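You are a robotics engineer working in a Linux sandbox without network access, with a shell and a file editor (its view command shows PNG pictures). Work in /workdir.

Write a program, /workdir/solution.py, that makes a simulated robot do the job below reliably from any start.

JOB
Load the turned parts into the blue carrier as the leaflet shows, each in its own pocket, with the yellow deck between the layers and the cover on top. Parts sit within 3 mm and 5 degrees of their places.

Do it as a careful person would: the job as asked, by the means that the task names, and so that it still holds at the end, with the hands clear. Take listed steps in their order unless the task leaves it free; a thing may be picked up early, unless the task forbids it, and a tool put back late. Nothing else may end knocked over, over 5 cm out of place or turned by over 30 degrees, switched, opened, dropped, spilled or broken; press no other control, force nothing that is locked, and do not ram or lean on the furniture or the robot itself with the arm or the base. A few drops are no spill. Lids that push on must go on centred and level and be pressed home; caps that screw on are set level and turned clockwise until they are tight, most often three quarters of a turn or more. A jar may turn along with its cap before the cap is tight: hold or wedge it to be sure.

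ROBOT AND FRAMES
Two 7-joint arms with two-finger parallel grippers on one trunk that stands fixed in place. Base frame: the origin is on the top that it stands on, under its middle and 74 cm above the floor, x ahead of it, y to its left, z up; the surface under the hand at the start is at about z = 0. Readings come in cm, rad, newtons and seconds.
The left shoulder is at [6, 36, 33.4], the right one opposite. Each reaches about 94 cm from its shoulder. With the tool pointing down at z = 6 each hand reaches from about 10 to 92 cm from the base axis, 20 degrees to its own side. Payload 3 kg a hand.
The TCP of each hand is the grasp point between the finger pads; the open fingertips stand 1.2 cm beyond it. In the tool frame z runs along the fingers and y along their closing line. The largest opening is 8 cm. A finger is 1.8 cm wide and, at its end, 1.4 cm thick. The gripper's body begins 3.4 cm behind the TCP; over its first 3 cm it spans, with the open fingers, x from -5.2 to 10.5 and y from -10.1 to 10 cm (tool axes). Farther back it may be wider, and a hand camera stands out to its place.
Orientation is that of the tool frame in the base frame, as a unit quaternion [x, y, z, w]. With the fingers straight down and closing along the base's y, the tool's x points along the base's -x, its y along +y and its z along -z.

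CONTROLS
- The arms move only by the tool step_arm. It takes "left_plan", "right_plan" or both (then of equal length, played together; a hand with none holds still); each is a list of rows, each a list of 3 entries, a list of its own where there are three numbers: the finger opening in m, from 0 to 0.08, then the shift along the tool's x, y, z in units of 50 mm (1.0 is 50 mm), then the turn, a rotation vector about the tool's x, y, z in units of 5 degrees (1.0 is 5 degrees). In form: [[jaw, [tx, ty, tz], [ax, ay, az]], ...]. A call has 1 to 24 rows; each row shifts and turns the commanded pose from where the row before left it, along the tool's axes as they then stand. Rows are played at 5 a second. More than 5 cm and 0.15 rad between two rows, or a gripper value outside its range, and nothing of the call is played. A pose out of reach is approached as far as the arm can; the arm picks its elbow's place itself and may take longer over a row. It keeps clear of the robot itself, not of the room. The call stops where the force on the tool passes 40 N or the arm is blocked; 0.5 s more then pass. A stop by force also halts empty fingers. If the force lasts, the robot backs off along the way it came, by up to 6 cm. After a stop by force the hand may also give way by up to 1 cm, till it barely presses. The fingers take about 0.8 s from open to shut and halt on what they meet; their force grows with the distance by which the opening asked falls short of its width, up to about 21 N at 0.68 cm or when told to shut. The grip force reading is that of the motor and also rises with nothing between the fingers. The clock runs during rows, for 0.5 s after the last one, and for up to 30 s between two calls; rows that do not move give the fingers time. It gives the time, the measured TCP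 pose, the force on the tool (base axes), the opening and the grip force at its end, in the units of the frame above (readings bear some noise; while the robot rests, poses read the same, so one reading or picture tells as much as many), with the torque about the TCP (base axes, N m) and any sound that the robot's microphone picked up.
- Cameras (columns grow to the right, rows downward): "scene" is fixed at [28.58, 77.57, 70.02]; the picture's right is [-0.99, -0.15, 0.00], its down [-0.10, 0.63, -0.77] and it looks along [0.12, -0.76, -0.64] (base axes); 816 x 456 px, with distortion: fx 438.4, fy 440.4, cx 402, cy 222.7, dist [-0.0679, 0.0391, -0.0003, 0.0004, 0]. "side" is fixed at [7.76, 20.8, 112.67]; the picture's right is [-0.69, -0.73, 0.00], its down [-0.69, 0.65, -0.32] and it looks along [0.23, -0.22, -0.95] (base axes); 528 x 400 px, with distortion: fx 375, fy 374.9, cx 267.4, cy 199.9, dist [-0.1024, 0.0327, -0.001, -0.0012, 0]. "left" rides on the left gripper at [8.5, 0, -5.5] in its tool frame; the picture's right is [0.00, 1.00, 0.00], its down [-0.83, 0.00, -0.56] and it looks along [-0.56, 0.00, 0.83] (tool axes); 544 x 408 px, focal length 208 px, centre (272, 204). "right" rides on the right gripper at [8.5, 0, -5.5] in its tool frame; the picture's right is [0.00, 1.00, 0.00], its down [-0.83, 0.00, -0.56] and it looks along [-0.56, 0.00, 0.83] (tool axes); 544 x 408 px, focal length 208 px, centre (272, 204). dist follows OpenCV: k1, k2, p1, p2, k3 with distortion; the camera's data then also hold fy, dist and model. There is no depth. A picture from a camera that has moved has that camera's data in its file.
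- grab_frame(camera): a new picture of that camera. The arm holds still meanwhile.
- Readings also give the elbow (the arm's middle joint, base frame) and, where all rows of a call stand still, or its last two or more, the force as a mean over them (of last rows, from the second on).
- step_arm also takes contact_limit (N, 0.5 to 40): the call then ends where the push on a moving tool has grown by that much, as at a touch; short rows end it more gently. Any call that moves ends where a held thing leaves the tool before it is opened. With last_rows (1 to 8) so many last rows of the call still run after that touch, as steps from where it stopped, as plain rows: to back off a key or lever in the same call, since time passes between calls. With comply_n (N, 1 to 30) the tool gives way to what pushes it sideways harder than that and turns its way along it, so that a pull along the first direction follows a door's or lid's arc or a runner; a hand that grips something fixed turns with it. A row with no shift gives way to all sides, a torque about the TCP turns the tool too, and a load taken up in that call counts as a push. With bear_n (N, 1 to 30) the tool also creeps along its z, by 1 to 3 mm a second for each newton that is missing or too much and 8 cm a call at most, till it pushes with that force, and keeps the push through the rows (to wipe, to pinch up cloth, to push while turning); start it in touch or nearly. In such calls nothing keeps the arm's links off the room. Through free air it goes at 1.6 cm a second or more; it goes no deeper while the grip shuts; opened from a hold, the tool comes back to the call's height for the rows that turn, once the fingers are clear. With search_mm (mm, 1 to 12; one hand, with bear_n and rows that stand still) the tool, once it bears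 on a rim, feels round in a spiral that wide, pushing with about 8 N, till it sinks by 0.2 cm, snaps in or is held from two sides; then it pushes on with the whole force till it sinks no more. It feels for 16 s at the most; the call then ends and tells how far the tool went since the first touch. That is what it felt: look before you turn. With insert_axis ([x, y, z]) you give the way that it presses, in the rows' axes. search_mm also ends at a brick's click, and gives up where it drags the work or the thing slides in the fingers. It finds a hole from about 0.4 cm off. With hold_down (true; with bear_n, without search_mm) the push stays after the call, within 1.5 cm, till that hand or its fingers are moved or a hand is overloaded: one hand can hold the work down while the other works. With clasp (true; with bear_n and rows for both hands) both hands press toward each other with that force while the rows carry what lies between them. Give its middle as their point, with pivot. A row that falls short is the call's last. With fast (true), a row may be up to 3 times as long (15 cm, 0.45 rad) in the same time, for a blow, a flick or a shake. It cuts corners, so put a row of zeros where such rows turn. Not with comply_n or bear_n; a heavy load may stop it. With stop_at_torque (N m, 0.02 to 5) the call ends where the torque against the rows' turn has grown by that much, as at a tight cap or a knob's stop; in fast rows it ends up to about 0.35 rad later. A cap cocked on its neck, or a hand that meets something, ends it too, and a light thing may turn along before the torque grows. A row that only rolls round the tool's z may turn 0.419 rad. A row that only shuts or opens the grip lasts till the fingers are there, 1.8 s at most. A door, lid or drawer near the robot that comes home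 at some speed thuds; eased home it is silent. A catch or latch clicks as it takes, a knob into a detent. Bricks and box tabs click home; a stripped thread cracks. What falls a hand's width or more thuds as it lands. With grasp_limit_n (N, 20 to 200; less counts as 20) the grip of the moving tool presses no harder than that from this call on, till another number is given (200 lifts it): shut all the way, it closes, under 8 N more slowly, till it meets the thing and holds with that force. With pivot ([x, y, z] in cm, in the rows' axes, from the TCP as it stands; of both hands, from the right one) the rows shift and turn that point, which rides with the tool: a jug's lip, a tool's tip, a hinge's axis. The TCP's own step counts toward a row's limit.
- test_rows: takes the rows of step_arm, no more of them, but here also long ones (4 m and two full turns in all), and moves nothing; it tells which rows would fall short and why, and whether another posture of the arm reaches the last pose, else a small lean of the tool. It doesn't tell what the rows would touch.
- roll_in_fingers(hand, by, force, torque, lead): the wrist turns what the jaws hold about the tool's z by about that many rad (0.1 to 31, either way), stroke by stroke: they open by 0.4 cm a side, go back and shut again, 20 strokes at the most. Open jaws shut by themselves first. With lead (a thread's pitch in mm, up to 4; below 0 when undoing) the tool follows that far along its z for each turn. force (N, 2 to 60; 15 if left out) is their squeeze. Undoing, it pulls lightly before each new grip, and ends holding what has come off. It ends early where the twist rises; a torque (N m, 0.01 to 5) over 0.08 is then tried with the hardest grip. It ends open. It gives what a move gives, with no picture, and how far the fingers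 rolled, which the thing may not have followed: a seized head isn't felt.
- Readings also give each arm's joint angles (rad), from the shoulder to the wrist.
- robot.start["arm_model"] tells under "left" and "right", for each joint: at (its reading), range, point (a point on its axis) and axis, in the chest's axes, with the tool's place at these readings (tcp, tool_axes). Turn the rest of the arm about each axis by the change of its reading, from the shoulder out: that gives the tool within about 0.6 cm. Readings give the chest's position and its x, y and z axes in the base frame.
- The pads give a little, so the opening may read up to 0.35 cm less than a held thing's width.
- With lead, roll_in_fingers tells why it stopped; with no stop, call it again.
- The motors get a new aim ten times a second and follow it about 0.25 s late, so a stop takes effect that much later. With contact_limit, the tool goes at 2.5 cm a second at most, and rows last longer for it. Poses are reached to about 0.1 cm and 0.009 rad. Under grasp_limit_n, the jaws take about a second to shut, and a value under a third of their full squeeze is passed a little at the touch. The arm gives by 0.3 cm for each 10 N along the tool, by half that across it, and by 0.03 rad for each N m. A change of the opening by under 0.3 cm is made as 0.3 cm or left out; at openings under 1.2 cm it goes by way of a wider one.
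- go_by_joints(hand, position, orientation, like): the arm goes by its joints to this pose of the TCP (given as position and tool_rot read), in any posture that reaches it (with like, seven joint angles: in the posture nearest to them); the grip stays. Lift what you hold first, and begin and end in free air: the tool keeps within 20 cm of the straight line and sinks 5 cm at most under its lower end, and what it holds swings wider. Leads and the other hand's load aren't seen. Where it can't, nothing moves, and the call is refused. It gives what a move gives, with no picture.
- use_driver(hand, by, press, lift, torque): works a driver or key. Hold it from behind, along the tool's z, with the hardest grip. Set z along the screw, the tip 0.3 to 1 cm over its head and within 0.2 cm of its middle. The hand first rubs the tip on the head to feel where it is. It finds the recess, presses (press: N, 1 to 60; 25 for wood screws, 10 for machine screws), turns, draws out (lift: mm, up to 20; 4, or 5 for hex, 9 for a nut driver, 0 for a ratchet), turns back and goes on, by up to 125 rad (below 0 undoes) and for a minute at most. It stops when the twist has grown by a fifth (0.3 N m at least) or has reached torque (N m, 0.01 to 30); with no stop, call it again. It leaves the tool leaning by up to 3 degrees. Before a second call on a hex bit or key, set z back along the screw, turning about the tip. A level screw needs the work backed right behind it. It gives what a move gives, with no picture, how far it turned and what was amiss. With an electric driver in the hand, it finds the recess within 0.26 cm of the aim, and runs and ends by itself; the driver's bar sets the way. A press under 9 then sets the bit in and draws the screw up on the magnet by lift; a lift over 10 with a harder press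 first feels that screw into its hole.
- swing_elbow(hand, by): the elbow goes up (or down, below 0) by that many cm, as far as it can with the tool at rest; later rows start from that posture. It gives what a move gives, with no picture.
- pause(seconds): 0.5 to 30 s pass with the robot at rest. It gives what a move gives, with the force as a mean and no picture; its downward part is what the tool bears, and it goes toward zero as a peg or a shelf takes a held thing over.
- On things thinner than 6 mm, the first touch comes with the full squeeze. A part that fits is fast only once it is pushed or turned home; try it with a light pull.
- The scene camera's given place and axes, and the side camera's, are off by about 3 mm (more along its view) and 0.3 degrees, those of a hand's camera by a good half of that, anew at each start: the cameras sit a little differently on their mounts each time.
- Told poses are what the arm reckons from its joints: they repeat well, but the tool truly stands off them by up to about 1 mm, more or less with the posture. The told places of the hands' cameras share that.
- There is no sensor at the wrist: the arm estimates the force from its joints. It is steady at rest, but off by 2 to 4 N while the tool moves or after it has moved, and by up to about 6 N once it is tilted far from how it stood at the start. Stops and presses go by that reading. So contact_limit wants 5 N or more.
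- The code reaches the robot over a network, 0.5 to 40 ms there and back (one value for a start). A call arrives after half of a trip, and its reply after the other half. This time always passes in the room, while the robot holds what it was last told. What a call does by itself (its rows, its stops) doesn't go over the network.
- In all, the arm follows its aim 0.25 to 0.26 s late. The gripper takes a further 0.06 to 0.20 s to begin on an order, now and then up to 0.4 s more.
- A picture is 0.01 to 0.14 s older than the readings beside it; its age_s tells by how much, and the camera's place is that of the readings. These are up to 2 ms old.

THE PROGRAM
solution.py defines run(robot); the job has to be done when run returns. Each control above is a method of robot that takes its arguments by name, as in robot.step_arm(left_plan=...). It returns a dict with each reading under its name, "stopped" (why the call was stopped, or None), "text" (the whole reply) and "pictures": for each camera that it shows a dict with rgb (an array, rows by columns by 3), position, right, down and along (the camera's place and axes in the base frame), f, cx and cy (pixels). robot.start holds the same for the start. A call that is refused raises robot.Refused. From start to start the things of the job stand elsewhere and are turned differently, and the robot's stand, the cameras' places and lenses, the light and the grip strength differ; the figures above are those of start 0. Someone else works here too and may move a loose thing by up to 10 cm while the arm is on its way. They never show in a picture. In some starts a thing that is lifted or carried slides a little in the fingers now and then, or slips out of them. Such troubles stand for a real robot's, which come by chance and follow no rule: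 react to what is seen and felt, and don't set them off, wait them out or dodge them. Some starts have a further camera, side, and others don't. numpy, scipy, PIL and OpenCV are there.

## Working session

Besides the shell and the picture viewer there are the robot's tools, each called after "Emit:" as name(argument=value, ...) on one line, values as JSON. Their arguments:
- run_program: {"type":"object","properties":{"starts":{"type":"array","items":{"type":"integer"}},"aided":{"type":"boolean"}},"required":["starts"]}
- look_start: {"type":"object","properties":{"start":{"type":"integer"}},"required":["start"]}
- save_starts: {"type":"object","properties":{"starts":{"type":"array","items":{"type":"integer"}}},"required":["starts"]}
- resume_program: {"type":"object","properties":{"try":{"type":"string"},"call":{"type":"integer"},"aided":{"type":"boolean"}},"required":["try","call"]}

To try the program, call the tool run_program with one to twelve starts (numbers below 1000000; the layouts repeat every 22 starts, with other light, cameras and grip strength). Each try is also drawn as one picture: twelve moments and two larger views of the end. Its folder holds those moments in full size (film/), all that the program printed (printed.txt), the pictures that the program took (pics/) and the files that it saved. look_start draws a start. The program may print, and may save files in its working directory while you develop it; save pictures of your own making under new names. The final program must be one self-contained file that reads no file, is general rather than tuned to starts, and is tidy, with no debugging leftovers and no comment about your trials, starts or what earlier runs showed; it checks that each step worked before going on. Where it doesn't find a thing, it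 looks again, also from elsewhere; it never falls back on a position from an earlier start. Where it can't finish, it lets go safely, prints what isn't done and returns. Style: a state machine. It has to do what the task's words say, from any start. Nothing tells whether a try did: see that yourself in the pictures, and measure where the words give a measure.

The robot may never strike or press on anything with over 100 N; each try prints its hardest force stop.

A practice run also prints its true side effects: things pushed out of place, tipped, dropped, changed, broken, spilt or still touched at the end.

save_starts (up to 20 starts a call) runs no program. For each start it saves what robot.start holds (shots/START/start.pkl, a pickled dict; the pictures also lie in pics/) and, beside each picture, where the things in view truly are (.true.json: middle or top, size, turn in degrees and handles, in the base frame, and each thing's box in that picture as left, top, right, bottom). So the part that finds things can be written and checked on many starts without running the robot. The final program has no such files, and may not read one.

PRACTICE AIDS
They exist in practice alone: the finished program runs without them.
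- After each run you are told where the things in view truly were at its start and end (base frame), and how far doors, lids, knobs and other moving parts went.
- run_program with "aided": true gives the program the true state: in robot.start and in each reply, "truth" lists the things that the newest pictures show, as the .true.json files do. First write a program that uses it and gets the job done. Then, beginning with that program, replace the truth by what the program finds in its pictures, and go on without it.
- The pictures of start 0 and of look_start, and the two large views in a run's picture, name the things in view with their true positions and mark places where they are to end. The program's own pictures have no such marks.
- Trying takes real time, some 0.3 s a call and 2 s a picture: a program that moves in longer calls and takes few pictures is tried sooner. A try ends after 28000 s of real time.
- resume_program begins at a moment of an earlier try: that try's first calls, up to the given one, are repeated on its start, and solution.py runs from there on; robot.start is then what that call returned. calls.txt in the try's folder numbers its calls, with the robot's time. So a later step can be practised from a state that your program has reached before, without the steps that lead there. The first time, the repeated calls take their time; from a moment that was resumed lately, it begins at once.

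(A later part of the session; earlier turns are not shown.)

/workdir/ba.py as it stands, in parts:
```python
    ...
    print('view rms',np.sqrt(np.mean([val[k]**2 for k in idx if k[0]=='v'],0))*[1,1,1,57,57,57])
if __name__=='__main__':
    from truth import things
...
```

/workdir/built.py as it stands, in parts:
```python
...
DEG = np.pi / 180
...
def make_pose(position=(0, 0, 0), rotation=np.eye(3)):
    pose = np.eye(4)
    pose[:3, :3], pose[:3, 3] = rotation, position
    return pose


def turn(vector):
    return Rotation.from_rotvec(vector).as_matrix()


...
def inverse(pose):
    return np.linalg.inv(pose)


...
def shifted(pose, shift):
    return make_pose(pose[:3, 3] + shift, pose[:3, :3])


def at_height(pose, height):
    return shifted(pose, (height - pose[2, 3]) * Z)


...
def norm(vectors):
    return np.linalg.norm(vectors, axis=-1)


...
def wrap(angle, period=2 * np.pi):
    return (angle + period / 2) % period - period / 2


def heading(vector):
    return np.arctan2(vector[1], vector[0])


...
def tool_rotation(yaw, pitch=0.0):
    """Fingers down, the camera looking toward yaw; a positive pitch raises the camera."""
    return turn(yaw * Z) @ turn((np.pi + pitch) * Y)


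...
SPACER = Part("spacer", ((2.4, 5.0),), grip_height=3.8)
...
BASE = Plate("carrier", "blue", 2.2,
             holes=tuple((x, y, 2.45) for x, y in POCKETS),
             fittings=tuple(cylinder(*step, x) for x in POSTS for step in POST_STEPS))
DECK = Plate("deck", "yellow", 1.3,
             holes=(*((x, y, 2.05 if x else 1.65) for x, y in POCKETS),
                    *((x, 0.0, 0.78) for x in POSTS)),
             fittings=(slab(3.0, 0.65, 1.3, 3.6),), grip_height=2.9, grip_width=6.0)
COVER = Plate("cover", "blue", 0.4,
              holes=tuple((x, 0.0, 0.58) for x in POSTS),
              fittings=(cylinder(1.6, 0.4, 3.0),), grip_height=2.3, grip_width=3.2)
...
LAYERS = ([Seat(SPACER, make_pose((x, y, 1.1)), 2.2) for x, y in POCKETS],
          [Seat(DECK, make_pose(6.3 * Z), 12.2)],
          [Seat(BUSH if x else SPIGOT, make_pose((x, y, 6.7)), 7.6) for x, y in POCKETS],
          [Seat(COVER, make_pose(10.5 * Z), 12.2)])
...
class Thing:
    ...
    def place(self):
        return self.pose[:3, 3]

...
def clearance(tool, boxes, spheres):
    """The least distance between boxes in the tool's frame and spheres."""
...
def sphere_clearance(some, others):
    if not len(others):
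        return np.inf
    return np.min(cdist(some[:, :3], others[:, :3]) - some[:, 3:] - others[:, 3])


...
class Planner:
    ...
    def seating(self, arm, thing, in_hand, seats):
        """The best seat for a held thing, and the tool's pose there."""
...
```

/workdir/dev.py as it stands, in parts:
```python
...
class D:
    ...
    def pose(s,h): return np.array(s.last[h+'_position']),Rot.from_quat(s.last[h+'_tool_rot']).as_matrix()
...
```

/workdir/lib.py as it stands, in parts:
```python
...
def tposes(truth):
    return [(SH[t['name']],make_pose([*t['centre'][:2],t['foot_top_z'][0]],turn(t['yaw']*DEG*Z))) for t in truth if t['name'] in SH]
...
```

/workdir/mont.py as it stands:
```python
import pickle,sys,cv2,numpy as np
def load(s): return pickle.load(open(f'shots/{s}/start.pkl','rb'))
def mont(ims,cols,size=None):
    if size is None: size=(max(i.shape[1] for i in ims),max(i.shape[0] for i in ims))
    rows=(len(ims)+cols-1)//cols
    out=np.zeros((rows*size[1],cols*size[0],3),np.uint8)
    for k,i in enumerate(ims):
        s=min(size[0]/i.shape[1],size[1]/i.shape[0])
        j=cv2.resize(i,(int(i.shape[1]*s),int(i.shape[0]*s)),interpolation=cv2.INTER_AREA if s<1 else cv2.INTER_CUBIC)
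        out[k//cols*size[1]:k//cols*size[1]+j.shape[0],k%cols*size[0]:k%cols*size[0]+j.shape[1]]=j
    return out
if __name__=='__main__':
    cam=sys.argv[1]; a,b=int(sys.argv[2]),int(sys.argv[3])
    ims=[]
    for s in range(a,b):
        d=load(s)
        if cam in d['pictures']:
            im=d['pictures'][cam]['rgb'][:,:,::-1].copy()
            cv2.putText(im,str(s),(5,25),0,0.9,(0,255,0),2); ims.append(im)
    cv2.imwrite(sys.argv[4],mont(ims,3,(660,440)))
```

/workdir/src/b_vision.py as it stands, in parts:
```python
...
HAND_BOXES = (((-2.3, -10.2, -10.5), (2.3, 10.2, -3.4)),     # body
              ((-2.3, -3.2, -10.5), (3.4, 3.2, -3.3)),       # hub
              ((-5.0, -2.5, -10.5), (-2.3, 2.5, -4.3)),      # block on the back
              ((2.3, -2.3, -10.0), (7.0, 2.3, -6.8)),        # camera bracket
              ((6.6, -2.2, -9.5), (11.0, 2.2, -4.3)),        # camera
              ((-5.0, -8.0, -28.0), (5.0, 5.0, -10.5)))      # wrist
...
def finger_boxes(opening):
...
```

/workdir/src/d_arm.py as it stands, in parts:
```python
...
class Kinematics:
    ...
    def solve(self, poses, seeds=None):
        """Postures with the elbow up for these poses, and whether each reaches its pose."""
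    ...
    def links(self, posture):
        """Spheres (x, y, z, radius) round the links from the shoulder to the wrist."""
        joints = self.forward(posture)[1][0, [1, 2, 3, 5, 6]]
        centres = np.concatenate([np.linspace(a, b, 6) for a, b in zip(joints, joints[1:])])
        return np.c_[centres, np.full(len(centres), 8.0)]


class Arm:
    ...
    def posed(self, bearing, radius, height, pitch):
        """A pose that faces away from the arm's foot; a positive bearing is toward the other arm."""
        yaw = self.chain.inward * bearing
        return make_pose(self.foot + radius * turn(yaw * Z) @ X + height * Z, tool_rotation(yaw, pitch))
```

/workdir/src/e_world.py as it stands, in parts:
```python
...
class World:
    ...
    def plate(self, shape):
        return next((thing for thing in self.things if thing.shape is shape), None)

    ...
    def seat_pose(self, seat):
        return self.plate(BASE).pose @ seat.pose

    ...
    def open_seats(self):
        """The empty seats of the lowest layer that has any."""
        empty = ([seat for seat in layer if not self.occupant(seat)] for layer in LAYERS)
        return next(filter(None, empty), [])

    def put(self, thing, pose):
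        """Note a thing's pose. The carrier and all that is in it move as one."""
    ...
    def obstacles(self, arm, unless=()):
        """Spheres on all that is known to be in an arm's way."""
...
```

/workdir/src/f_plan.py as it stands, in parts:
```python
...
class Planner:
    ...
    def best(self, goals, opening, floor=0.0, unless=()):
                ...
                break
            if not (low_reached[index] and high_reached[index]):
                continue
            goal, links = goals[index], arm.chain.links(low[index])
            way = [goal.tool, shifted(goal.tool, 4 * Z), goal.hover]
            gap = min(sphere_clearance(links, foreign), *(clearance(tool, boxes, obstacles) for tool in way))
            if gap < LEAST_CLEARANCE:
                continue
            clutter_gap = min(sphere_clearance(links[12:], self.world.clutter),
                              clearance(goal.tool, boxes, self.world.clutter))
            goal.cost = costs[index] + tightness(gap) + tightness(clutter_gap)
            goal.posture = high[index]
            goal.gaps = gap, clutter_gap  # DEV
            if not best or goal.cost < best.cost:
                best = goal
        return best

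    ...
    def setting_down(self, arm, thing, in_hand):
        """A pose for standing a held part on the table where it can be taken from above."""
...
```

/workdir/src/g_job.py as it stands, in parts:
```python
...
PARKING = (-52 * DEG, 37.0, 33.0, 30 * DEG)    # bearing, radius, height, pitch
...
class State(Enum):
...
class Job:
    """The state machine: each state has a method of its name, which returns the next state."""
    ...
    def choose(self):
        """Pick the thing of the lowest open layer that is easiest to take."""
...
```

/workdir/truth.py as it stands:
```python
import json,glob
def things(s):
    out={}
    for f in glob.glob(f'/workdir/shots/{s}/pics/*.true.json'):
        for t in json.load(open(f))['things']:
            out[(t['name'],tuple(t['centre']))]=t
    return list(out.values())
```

```bash
cd /workdir; head -110 runs/008_start0/log.txt | cut -c1-210
```

```text
BEGIN t=0 call 0
SURVEY t=3 call 3
   mounts [ 0.06 -0.23  0.03] [ 0.15  0.15 -0.27]
   16 cover(49.4,-29.2) deck(49.1,6.5) carrier(31.6,-10.0) spacer(13.3,18.6) spacer(34.1,-57.9) spigot(8.5,-20.4) spacer(22.0,14.8) spacer(42.4,39.8) bush(15.7,-47.4) spigot(37.0,11.4) spacer(50.3,-49.8) spacer
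CHOOSE t=36 call 31
  > left spacer [42.36 39.81  3.86] yaw 6 pitch -0 cost 0.7 [3.36 7.63] [-0.11 -0.3  -0.    2.82  0.    0.62 -0.  ] cpu 0.4
APPROACH t=36 call 31
   fit#9 spacer 1 48 1.00  d [-0.12  0.01 -0.05] [-0.01 -0.01  3.55] true-err [-0.06  0.02  0.01] tilt 0
GRASP t=46 call 36
   feel left [42.24 39.82  3.86] True miss [ 0.01 -0.08  0.02] [ 0.01 -0.23  0.05] w 6.6 F [0.0, 1.7, 1.6]
   fit#10 spacer 2 91 0.95  d [ 0.04  0.   -0.09] [ 0.01 -0.08  3.24] true-err [-0.02  0.02 -0.08] tilt 0
   width 4.77 in_hand [-0.01  0.    3.97]
CARRY t=59 call 42
   fit#11 spacer 1 29 0.94  d [ 0.06  0.06 -0.  ] [-0.45 -0.42 -0.  ] true-err [ 0.08  0.09 -0.08] tilt 0
   fit#11 carrier 1 119 0.98  d [-0.07  0.05  0.  ] [ 0.02 -0.03  0.21] true-err [ 0.03  0.04 -0.03] tilt 0
  > left spacer [35.62 -9.99  5.04] yaw -113 pitch -0 cost 0.2 [ 3.51 12.57] [ 1.    0.19 -0.    2.22  0.    0.73 -0.98] cpu 0.2
INSERT t=63 call 45
   feel left [35.56 -9.93  7.34] True miss [ 0.02  0.01 -0.  ] [ 0.15 -0.08 -0.  ] w 4.77 F [-0.9, 0.1, -0.4]
   fit#12 spacer 1 30 0.97  d [ 0.09  0.03 -0.03] [-0.62 -0.39 -0.  ] true-err [ 0.12  0.13 -0.13] tilt 0
   fit#12 carrier 1 70 0.95  d [0.04 0.   0.04] [ 0.03 -0.04  0.04] true-err [0.07 0.04 0.01] tilt 0
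   feel left [35.59 -9.92  6.48] True miss [-0.01  0.01  0.04] [ 0.12 -0.03 -0.  ] w 4.77 F [0.0, 0.3, -0.3]
   stop step_arm ['contact_limit'] stopped in row 6 (left hand): the force on the tool changed by as much as was asked; the commanded pose now li
   feel left [35.59 -9.92  4.78] False miss [ 0.02 -0.02  0.22] [ 0.12 -0.03 -0.  ] w 4.77 F [0.0, 0.6, -2.1]
RELEASE t=72 call 50
   fit#13 carrier 1 151 0.97  d [-0.04  0.   -0.02] [-0.01 -0.01 -0.02] true-err [ 0.03  0.04 -0.01] tilt 0
   fit#13 spacer 1 45 0.94  d [0.15 0.16 0.16] [0. 0. 0.] true-err [0.18 0.23 0.15] tilt 0
CHOOSE t=77 call 55
  > right spacer [ 50.26 -49.8    3.77] yaw 28 pitch -0 cost 1.2 [2.96 7.34] [-0.3  -0.02  0.    2.51  0.    0.65 -0.79] cpu 0.4
APPROACH t=77 call 55
   fit#14 spacer 1 48 1.00  d [-0.04  0.13 -0.05] [-0.    0.01 -3.25] true-err [-0.08  0.02 -0.09] tilt 0
GRASP t=86 call 61
   feel right [ 50.22 -49.68   3.77] True miss [0.07 0.07 0.01] [ 0.17 -0.2   0.06] w 6.6 F [-1.0, -0.2, 2.7]
   fit#15 spacer 2 94 0.98  d [-0.01 -0.04  0.06] [-0.01 -0.02  4.84] true-err [-0.09 -0.02 -0.03] tilt 0
   width 4.77 in_hand [0.13 0.   3.8 ]
CARRY t=99 call 67
   fit#16 spacer 1 25 0.83  d [-0.11  0.02  0.01] [-0.12 -0.03  0.  ] true-err [-0.02 -0.05 -0.01] tilt 0
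   fit#16 carrier 1 154 0.95  d [-0.12 -0.03  0.04] [-0.    0.   -0.15] true-err [-0.09  0.01  0.03] tilt 0
  > right spacer [27.46 -9.89  4.88] yaw -224 pitch -0 cost 1.1 [ 2.31 17.48] [ 0.89 -0.39 -0.01  2.9  -0.    0.63 -1.49] cpu 0.3
INSERT t=103 call 70
   feel right [27.38 -9.87  7.22] True miss [ 0.05 -0.05 -0.02] [ 0.16 -0.28 -0.  ] w 4.77 F [-1.7, 1.3, 1.1]
   fit#17 spacer 1 29 0.97  d [-0.1   0.07 -0.  ] [0.12 0.15 0.01] true-err [-0.02 -0.06 -0.02] tilt 0
   fit#17 carrier 1 115 0.97  d [-0.05  0.01 -0.01] [0.08 0.04 0.07] true-err [-0.13  0.02  0.02] tilt 0
   feel right [27.35 -9.86  6.31] True miss [ 0.11 -0.01 -0.05] [ 0.03  0.19 -0.11] w 4.77 F [-0.4, 0.6, 1.6]
   stop step_arm ['contact_limit'] stopped in row 4 (right hand): the force on the tool changed by as much as was asked; the commanded pose now l
   feel right [27.35 -9.86  4.61] False miss [ 0.09 -0.03  1.27] [ 0.14  0.15 -0.11] w 4.77 F [0.6, -0.4, -1.8]
   stop step_arm ['bear_n', 'search_mm'] stopped in row 2 (right hand): it sank and bears again, or is held from two sides; the commanded pose is now t
   bear: clock: 114.8
RELEASE t=115 call 76
   fit#18 carrier 1 151 0.96  d [ 0.01 -0.01  0.02] [-0.02 -0.01 -0.05] true-err [-0.12  0.01  0.03] tilt 0
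   fit#18 spacer 1 46 0.96  d [ 0.01 -0.03  0.08] [0. 0. 0.] true-err [-0.01 -0.02  0.11] tilt 0
CHOOSE t=120 call 81
  > right spacer [22.   14.79  3.87] yaw -227 pitch -0 cost 0.1 [ 3.35 16.28] [ 1.27  0.16  0.    2.27  0.    0.71 -1.05] cpu 0.4
APPROACH t=120 call 81
   fit#19 spacer 1 48 1.00  d [ 0.   -0.05 -0.04] [ 0.    0.   -3.41] true-err [-0.1   0.04  0.04] tilt 0
GRASP t=124 call 85
   feel right [22.   14.74  3.87] True miss [ 0.03 -0.01 -0.04] [-0.1   0.05 -0.15] w 6.57 F [-2.5, 1.2, 2.6]
   fit#20 spacer 2 92 0.96  d [-0.03 -0.   -0.06] [0.08 0.09 0.1 ] true-err [-0.13  0.03 -0.02] tilt 0
   width 4.74 in_hand [-0.03  0.    3.89]
CARRY t=136 call 91
SET_DOWN t=136 call 91
   feel right [27.02 21.46  5.39] True miss [-0.1   0.06  0.11] [-0.02 -0.11 -0.04] w 4.74 F [-2.5, 0.9, 0.8]
   stop step_arm ['contact_limit'] stopped in row 7 (right hand): the force on the tool changed by as much as was asked; the commanded pose now l
   feel right [27.02 21.46  3.39] False miss [-0.1   0.05  0.47] [-0.02 -0.11 -0.04] w 4.74 F [-2.7, 0.7, -0.7]
CHOOSE t=150 call 97
  > right spacer [26.91 21.54  3.8 ] yaw -245 pitch -0 cost 0.0 [ 2.42 18.91] [ 1.22  0.36  0.    1.97  0.    0.81 -0.79] cpu 0.3
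APPROACH t=150 call 97
   fit#21 spacer 1 48 1.00  d [-0.03 -0.01 -0.06] [-0.    0.   -3.48] true-err [-0.02  0.04 -0.06] tilt 0
GRASP t=153 call 101
   feel right [26.88 21.54  3.8 ] True miss [-0.06 -0.06 -0.04] [0.22 0.13 0.14] w 6.54 F [-1.6, -0.3, 4.1]
   fit#22 spacer 2 91 0.95  d [-0.04 -0.04  0.01] [0.06 0.02 0.03] true-err [-0.06 -0.   -0.05] tilt 0
   width 4.77 in_hand [-0.04  0.    3.84]
CARRY t=165 call 107
SET_DOWN t=165 call 107
   feel right [27.01 21.48  5.34] True miss [ 0.03 -0.03  0.04] [ 0.05  0.03 -0.21] w 4.77 F [-1.1, -0.3, -0.2]
   stop step_arm ['contact_limit'] stopped in row 7 (right hand): the force on the tool changed by as much as was asked; the commanded pose now l
   feel right [27.01 21.48  3.34] False miss [ 0.06 -0.01  0.43] [0.05 0.03 0.3 ] w 4.77 F [-0.7, -0.1, -1.4]
CHOOSE t=178 call 113
  > right spacer [27.06 21.49  3.8 ] yaw -245 pitch -0 cost 0.0 [ 2.49 19.03] [ 1.22  0.36  0.    1.97  0.    0.81 -0.79] cpu 0.3
APPROACH t=178 call 113
   fit#23 spacer 1 48 1.00  d [-0.03  0.02 -0.07] [-0.   -0.   -0.04] true-err [-0.07  0.01 -0.07] tilt 0
GRASP t=181 call 117
   feel right [27.03 21.51  3.8 ] True miss [ 0.02  0.03 -0.01] [-0.06 -0.1   0.29] w 6.57 F [-2.6, 1.4, 3.1]
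   fit#24 spacer 2 94 0.98  d [-0.02 -0.02 -0.01] [ 0.09  0.06 -3.37] true-err [-0.09 -0.02 -0.09] tilt 0
   width 4.77 in_hand [0.03 0.   3.9 ]
CARRY t=193 call 123
SET_DOWN t=193 call 123
   feel right [26.98 21.53  5.4 ] True miss [-0.06  0.03 -0.04] [ 0.09  0.06 -0.16] w 4.77 F [-1.6, 0.6, 0.0]
   stop step_arm ['contact_limit'] stopped in row 7 (right hand): the force on the tool changed by as much as was asked; the commanded pose now l
   feel right [26.98 21.53  3.4 ] False miss [-0.06  0.02  0.39] [ 0.09  0.06 -0.16] w 4.77 F [-0.3, 0.1, -0.5]
CHOOSE t=206 call 129
  > right spacer [26.93 21.53  3.8 ] yaw -245 pitch -0 cost 0.0 [ 2.43 18.93] [ 1.22  0.36  0.    1.97  0.    0.81 -0.79] cpu 0.3
APPROACH t=206 call 129
   fit#25 spacer 1 48 1.00  d [-0.01 -0.   -0.08] [-0.    0.   -1.08] true-err [ 0.02  0.03 -0.08] tilt 0
GRASP t=209 call 133
   feel right [26.92 21.53  3.8 ] True miss [-0.1   0.02 -0.07] [-0.04  0.16 -0.35] w 6.57 F [-0.8, -0.4, 1.8]
   fit#26 spacer 2 91 0.95  d [-0.03 -0.03 -0.  ] [ 0.09  0.05 -2.49] true-err [-0.01 -0.01 -0.08] tilt 0
   width 4.77 in_hand [0.07 0.   3.84]
CARRY t=221 call 139
SET_DOWN t=221 call 139
   feel right [26.97 21.57  5.34] True miss [-0.05  0.02  0.1 ] [ 0.03 -0.04  0.18] w 4.77 F [-2.8, 0.6, 0.2]
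   stop step_arm ['contact_limit'] stopped in row 7 (right hand): the force on the tool changed by as much as was asked; the commanded pose now l
   feel right [26.97 21.57  3.34] False miss [-0.06  0.01  0.43] [-0.07  0.02  0.28] w 4.77 F [-1.5, 0.7, 0.6]
CHOOSE t=234 call 145
  > right spacer [26.94 21.5   3.8 ] yaw -245 pitch -0 cost 0.0 [ 2.43 18.94] [ 1.22  0.36  0.    1.97  0.    0.81 -0.79] cpu 0.3
APPROACH t=234 call 145
   fit#27 spacer 1 48 1.00  d [-0.04  0.05 -0.06] [-0.   -0.   -2.86] true-err [-0.    0.06 -0.06] tilt 0
GRASP t=237 call 149
   feel right [26.9  21.56  3.8 ] True miss [0.03 0.07 0.  ] [-0.09 -0.35 -0.34] w 6.57 F [-1.8, 0.5, 3.0]
   fit#28 spacer 2 92 0.96  d [-0.03 -0.04  0.03] [0.08 0.03 0.04] true-err [-0.03  0.01 -0.04] tilt 0
   width 4.71 in_hand [0.06 0.   3.86]
```

```bash
cd /workdir; cat > mock.py <<'E'
from lib import *
from mont import load
from truth import things
def world(s):
    rb=NS(start=load(s)); job=Job(rb); W=job.world
    T=things(s); W.things=[Thing(a,b) for a,b in tposes(T)]
    if not W.plate(BASE):
        y=round((W.plate(DECK).place[1]+W.plate(COVER).place[1])/2/5)*5
        W.things.append(Thing(BASE,make_pose((25.5 if s==8 else 31.5,y,0),turn(-np.pi/2*Z))))
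    L=[t for t in T if t['name']=='leaflet'][0]['centre']; E=[t for t in T if 'ear' in t['name']][0]['centre']
    cl=[(L[0]-9+z*.6+1.5,L[1]+y,z,1.5) for z in range(3,28,3) for y in np.arange(-20,21,2)]+[(L[0]+12,y,z,1.5) for z in range(3,28,3) for y in range(-90,90,2)]+[(E[0]+x,E[1]+y,z,1.5) for x in range(-7,8,2) for y in range(-6,7,2) for z in(3,6)]
    W.clutter=np.array(cl,float); cy=W.plate(BASE).place[1]
    W.bare_table=np.array([(x,y,0) for x in np.arange(0,L[0]-16,1.5) for y in np.arange(cy-70,cy+70,1.5)])
    for a in job.arms: a.pose=a.aim=a.posed(*PARKING); a.posture=a.chain.solve(a.pose)[0][0]
    return job
E
python - <<'E'
from mock import *
job=world(0); W=job.world; a=job.arms[1]; a.width=4.75
th=[t for t in W.things if t.shape is SPACER][0]; ih=inverse(make_pose(3.8*Z,tool_rotation(0)))
seat=LAYERS[0][5]; ob=W.obstacles(a,[th]); ob=ob[ob[:,2]+ob[:,3]>2.4]
for ang in range(0,360,15):
    T=W.seat_pose(seat)@make_pose(rotation=turn(ang*DEG*Z))@inverse(ih)
    print(ang,np.array([clearance(T,[b],ob) for b in [*HAND_BOXES,*finger_boxes(5.65)]]).round(1))
print(job.planner.seating(a,th,ih,[seat]))
E
```

```text
0 [2.1 2.1 0.9 6.9 7.9 3.2 7.  3.1 7.  3.1 7.  3.2]
15 [0.8 1.8 2.  6.2 8.1 3.2 7.5 2.  7.5 1.9 7.6 2. ]
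30 [0.  2.1 2.8 5.4 8.1 3.2 7.9 1.4 7.9 0.9 7.9 0.8]
45 [0.  2.5 3.5 4.5 7.7 3.2 8.2 1.1 8.2 0.5 8.2 0.3]
60 [0.  2.4 4.3 3.8 6.3 3.2 8.2 1.1 8.2 0.5 8.2 0.3]
75 [0.  2.  5.2 3.1 4.8 3.2 7.9 1.4 7.9 1.  7.9 1. ]
90 [1.1 1.2 6.1 2.3 3.2 3.2 7.5 2.2 7.5 2.1 7.5 2.2]
105 [2.2 1.2 6.9 1.  1.5 3.2 6.9 3.3 6.9 3.3 7.  3.3]
120 [3.  1.9 7.6 0.  0.  3.2 6.3 4.1 6.3 4.1 6.3 4.2]
135 [3.4 2.3 8.  0.  0.  3.3 5.5 4.9 5.5 4.9 5.6 4.9]
150 [3.3 2.2 7.9 0.  0.  3.3 4.8 5.7 4.8 5.7 4.8 5.7]
165 [2.9 1.8 7.5 0.  0.2 3.2 4.  6.4 4.  6.4 4.  6.4]
180 [2.1 1.1 6.8 1.3 1.8 3.2 3.1 7.  3.1 7.  3.2 7. ]
195 [0.8 1.3 6.  2.4 3.4 3.2 2.  7.5 1.9 7.5 2.  7.6]
210 [0.  2.1 5.1 3.2 5.  3.2 1.4 7.9 0.9 7.9 0.8 7.9]
225 [0.  2.5 4.2 3.9 6.5 3.3 1.1 8.2 0.5 8.2 0.3 8.2]
240 [0.  2.4 3.4 4.6 8.  3.3 1.1 8.2 0.5 8.2 0.3 8.2]
255 [0.  2.  2.7 5.5 8.9 3.2 1.4 7.9 1.  7.9 1.  7.9]
270 [ 1.1  1.8  1.9  6.3 10.3  3.2  2.2  7.5  2.1  7.5  2.2  7.5]
285 [ 2.2  2.2  0.6  7.  11.2  3.2  3.3  6.9  3.3  6.9  3.3  7. ]
300 [ 3.   3.   0.3  7.7 11.9  3.2  4.1  6.3  4.1  6.3  4.2  6.3]
315 [ 3.4  3.4  0.7  8.1 12.3  3.3  4.9  5.5  4.9  5.5  4.9  5.6]
330 [ 3.3  3.3  0.6  8.  10.9  3.3  5.7  4.8  5.7  4.8  5.7  4.8]
345 [2.9 2.9 0.2 7.6 8.8 3.2 6.4 4.  6.4 4.  6.4 4. ]
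None
```

```bash
cd /workdir; python - <<'E'
from mock import *
job=world(0); W=job.world; a=job.arms[1]; a.width=4.75
th=[t for t in W.things if t.shape is SPACER][0]; ih=inverse(make_pose(3.8*Z,tool_rotation(0)))
seat=LAYERS[0][5]; ob=W.obstacles(a,[th]); ob=ob[ob[:,2]+ob[:,3]>2.4]
for ang in (0,90,180,270):
    T=W.seat_pose(seat)@make_pose(rotation=turn(ang*DEG*Z))@inverse(ih)
    q,ok=a.chain.solve(T); print(q,ok,a.chain.solve(at_height(T,19),q)[1],sphere_clearance(a.chain.links(q[0]),ob[norm(ob[:,:2]-a.foot[:2])>13]),[clearance(shifted(T,d*Z),HAND_BOXES,ob) for d in(0,4,14)])
E
```

```text
[[ 0.741  0.19  -0.119  2.846  0.207  0.109  1.977]] [False] [False] -1.4488881002213665 [np.float64(0.8532843272420934), np.float64(1.474993963616424), np.float64(10.276767033687914)]
[[ 0.568  0.187  0.     2.85  -0.     0.105  0.568]] [ True] [ True] -1.5102494608138883 [np.float64(1.0532843272420935), np.float64(1.288141636953351), np.float64(10.104413199382464)]
[[ 0.568  0.187  0.     2.85  -0.     0.105 -1.003]] [ True] [ True] -1.505852025480939 [np.float64(1.0917437441660995), np.float64(1.340366144708557), np.float64(10.089429191083156)]
[[ 0.568  0.187  0.     2.85  -0.     0.105 -2.574]] [ True] [ True] -1.5040505261750532 [np.float64(1.0532843272420935), np.float64(1.288141636953351), np.float64(10.181321568286352)]
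```

```bash
cd /workdir; sed -i 's/\[0, \[1, 2, 3, 5, 6\]\]/[0, [1, 2, 3, 5]]/; s/np.linspace(a, b, 6) for a, b in zip(joints/np.linspace(a, b, 7) for a, b in zip(joints/' src/d_arm.py; sed -i 's/links\[12:\]/links[-4:]/' src/f_plan.py
cat >> mock.py <<'E'
def desc(G): return '%s y%.0f p%.0f c%.1f g%.1f/%.1f'%(G.arm.name[0],wrap(heading(G.tool[:3,1])-np.pi/2)/DEG,np.arcsin(G.tool[2,0])/DEG,G.cost,*G.gaps)
def sim(s,verbose=False):
    job=world(s); W=job.world; job.checked=9; out=[]; worst=9
    def go(G):
        for o in job.arms: o.pose=o.aim=o.posed(*PARKING); o.posture=o.chain.solve(o.pose)[0][0]
        G.arm.pose=G.arm.aim=G.hover; G.arm.posture=G.posture
    for n in range(24):
        st=job.choose()
        if st is State.FINISH: break
        if st is not State.APPROACH: out.append('NO GRASP '+str([(t.shape.name,t.place[:2]) for t in W.things if not t.seat and any(q.shape is t.shape for q in W.open_seats())])); break
        G=job.goal; th=job.thing; a=job.arm; go(G); ih=inverse(G.tool)@th.pose; a.width=th.shape.grip_width-.05
        if G.cost>3.5 or min(G.gaps)<1 or abs(G.tool[2,0])>.1 or verbose: out.append(f'{th.shape.name}{th.place[:2].round(0)} {desc(G)}')
        H=job.planner.seating(a,th,ih,[q for q in W.open_seats() if q.shape is th.shape]) if abs(G.tool[2,0])<.1 else None
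        if H:
            go(H); th.seat=H.target; W.put(th,W.seat_pose(H.target)); worst=min(worst,*H.gaps)
            if H.cost>3.5 or verbose: out.append(f'  seat {th.shape.name} {H.target.pose[:2,3]} {desc(H)}')
        else:
            H=job.planner.setting_down(a,th,ih)
            if not H: out.append('NO SPOT'); break
            go(H); th.pose=H.tool@ih; out.append(f'  down {th.place[:2].round(0)} {desc(H)}'+(' NOSEAT' if abs(G.tool[2,0])<.1 else ''))
    print(s,n,'seat gap %.2f'%worst,*out,sep='\n   ' if verbose else ' | ')
if __name__=='__main__':
    for s in map(int,sys.argv[1:]) if sys.argv[1:] else range(22): sim(s,len(sys.argv)==2)
E
time python mock.py | cut -c1-600
```

```text
0 | 23 | seat gap 0.73 | spacer[ 27. -35.] r y2 p35 c4.3 g1.9/32.4 |   down [ 36. -58.] r y15 p35 c1.3 g5.2/31.8 |   down [ 44. -60.] r y9 p-0 c0.5 g9.7/35.9 NOSEAT |   down [ 44. -60.] r y12 p-0 c0.0 g9.7/35.9 NOSEAT |   down [ 44. -60.] r y12 p-0 c0.0 g9.7/35.9 NOSEAT |   down [ 44. -60.] r y12 p-0 c0.0 g9.7/35.9 NOSEAT |   down [ 44. -60.] r y12 p-0 c0.0 g9.7/35.9 NOSEAT |   down [ 44. -60.] r y12 p-0 c0.0 g9.7/35.9 NOSEAT |   down [ 44. -60.] r y12 p-0 c0.0 g9.7/35.9 NOSEAT |   down [ 44. -60.] r y12 p-0 c0.0 g9.7/35.9 NOSEAT |   down [ 44. -60.] r y12 p-0 c0.0 g9.7/35.9 NOSEAT |   down [ 
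1 | 23 | seat gap 0.78 | spacer[19. 44.] l y75 p55 c6.2 g1.5/31.3 |   down [32. 62.] l y118 p55 c1.2 g12.1/29.4 | bush[36. 46.] l y19 p20 c3.0 g6.9/16.1 |   down [40. 46.] l y17 p20 c0.2 g8.4/12.3 | bush[  7. -10.] l y166 p-20 c3.0 g2.1/49.2 |   down [ 12. -14.] l y176 p-20 c0.3 g5.4/44.7 |   down [ 12. -14.] l y172 p-0 c0.0 g3.5/46.6 NOSEAT |   down [ 12. -14.] l y172 p-0 c0.0 g3.5/46.6 NOSEAT |   down [ 12. -14.] l y172 p-0 c0.0 g3.5/46.6 NOSEAT |   down [ 12. -14.] l y172 p-0 c0.0 g3.5/46.6 NOSEAT |   down [ 12. -14.] l y172 p-0 c0.0 g3.5/46.6 NOSEAT |   down [ 12. -14.] l y172 p-0 c0.0 g3.
2 | 23 | seat gap 1.26 |   down [30. 10.] r y113 p-0 c1.3 g6.4/34.4 NOSEAT |   down [30. 10.] r y108 p-0 c0.0 g6.4/34.4 NOSEAT |   down [30. 10.] r y108 p-0 c0.0 g6.4/34.4 NOSEAT |   down [30. 10.] r y108 p-0 c0.0 g6.4/34.4 NOSEAT |   down [30. 10.] r y108 p-0 c0.0 g6.4/34.4 NOSEAT |   down [30. 10.] r y108 p-0 c0.0 g6.4/34.4 NOSEAT |   down [30. 10.] r y108 p-0 c0.0 g6.4/34.4 NOSEAT |   down [30. 10.] r y108 p-0 c0.0 g6.4/34.4 NOSEAT |   down [30. 10.] r y108 p-0 c0.0 g6.4/34.4 NOSEAT |   down [30. 10.] r y108 p-0 c0.0 g6.4/34.4 NOSEAT |   down [30. 10.] r y108 p-0 c0.0 g6.4/34.4 NOSEAT |   d
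3 | 23 | seat gap 0.78 | spacer[ 26. -46.] r y-41 p35 c4.2 g1.6/32.4 |   down [ 40. -61.] r y-100 p35 c1.2 g3.3/32.7 | spacer[ 8. -7.] l y137 p-20 c4.4 g1.6/49.9 |   down [ 12. -13.] l y142 p-20 c0.4 g2.7/45.8 | spacer[ 18. -47.] r y-73 p55 c5.8 g1.8/40.5 |   down [ 15. -72.] r y-130 p55 c1.3 g11.1/62.2 |   down [ 18. -79.] r y-91 p-0 c0.5 g7.8/50.3 NOSEAT |   down [ 18. -79.] r y-89 p-0 c0.0 g7.9/50.3 NOSEAT |   down [ 18. -79.] r y-89 p-0 c0.0 g7.9/50.3 NOSEAT |   down [ 18. -79.] r y-89 p-0 c0.0 g7.9/50.3 NOSEAT |   down [ 18. -79.] r y-89 p-0 c0.0 g7.9/50.3 NOSEAT |   down [ 18. -79.] r y-
4 | 23 | seat gap 0.73 | spacer[ 25. -45.] r y-10 p35 c4.3 g1.7/37.6 |   down [ 32. -62.] r y-2 p35 c1.0 g4.2/37.0 |   down [ 39. -65.] r y-1 p-0 c0.5 g7.7/41.0 NOSEAT |   down [ 39. -65.] r y4 p-0 c0.0 g7.7/41.0 NOSEAT |   down [ 39. -65.] r y4 p-0 c0.0 g7.7/41.0 NOSEAT |   down [ 39. -65.] r y4 p-0 c0.0 g7.7/41.0 NOSEAT |   down [ 39. -65.] r y4 p-0 c0.0 g7.7/41.0 NOSEAT |   down [ 39. -65.] r y4 p-0 c0.0 g7.7/41.0 NOSEAT |   down [ 39. -65.] r y4 p-0 c0.0 g7.7/41.0 NOSEAT |   down [ 39. -65.] r y4 p-0 c0.0 g7.7/41.0 NOSEAT |   down [ 39. -65.] r y4 p-0 c0.0 g7.7/41.0 NOSEAT |   down [ 39. -
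5 | 23 | seat gap 0.73 | spacer[11. -2.] r y172 p-0 c3.1 g0.5/48.9 | spacer[ 32. -31.] r y11 p35 c3.6 g2.5/19.4 |   down [ 40. -52.] r y23 p35 c1.3 g5.3/15.7 |   down [ 40. -52.] r y-26 p-0 c0.3 g5.2/30.7 NOSEAT |   down [ 40. -52.] r y-26 p-0 c0.3 g5.2/30.7 NOSEAT |   down [ 40. -52.] r y-26 p-0 c0.3 g5.2/30.7 NOSEAT |   down [ 40. -52.] r y-26 p-0 c0.3 g5.2/30.7 NOSEAT |   down [ 40. -52.] r y-26 p-0 c0.3 g5.2/30.7 NOSEAT |   down [ 40. -52.] r y-26 p-0 c0.3 g5.2/30.7 NOSEAT |   down [ 40. -52.] r y-26 p-0 c0.3 g5.2/30.7 NOSEAT |   down [ 40. -52.] r y-26 p-0 c0.3 g5.2/30.7 NOSEAT |   down [Traceback (most recent call last):
  File "/workdir/mock.py", line 38, in <module>
    for s in map(int,sys.argv[1:]) if sys.argv[1:] else range(22): sim(s,len(sys.argv)==2)
                                                                   ~~~^^^^^^^^^^^^^^^^^^^^
  File "/workdir/mock.py", line 18, in sim
    job=world(s); W=job.world; job.checked=9; out=[]; worst=9
  File "/workdir/mock.py", line 10, in world
    L=[t for t in T if t['name']=='leaflet'][0]['centre']; E=[t for t in T if 'ear' in t['name']][0]['centre']
                                                             ~~~~~~~~~~~~~~~~~~~~~~~~~~~~~~~~~~~~^^^
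IndexError: list index out of range

real	0m55.785s
user	0m55.137s
sys	0m0.810s
```

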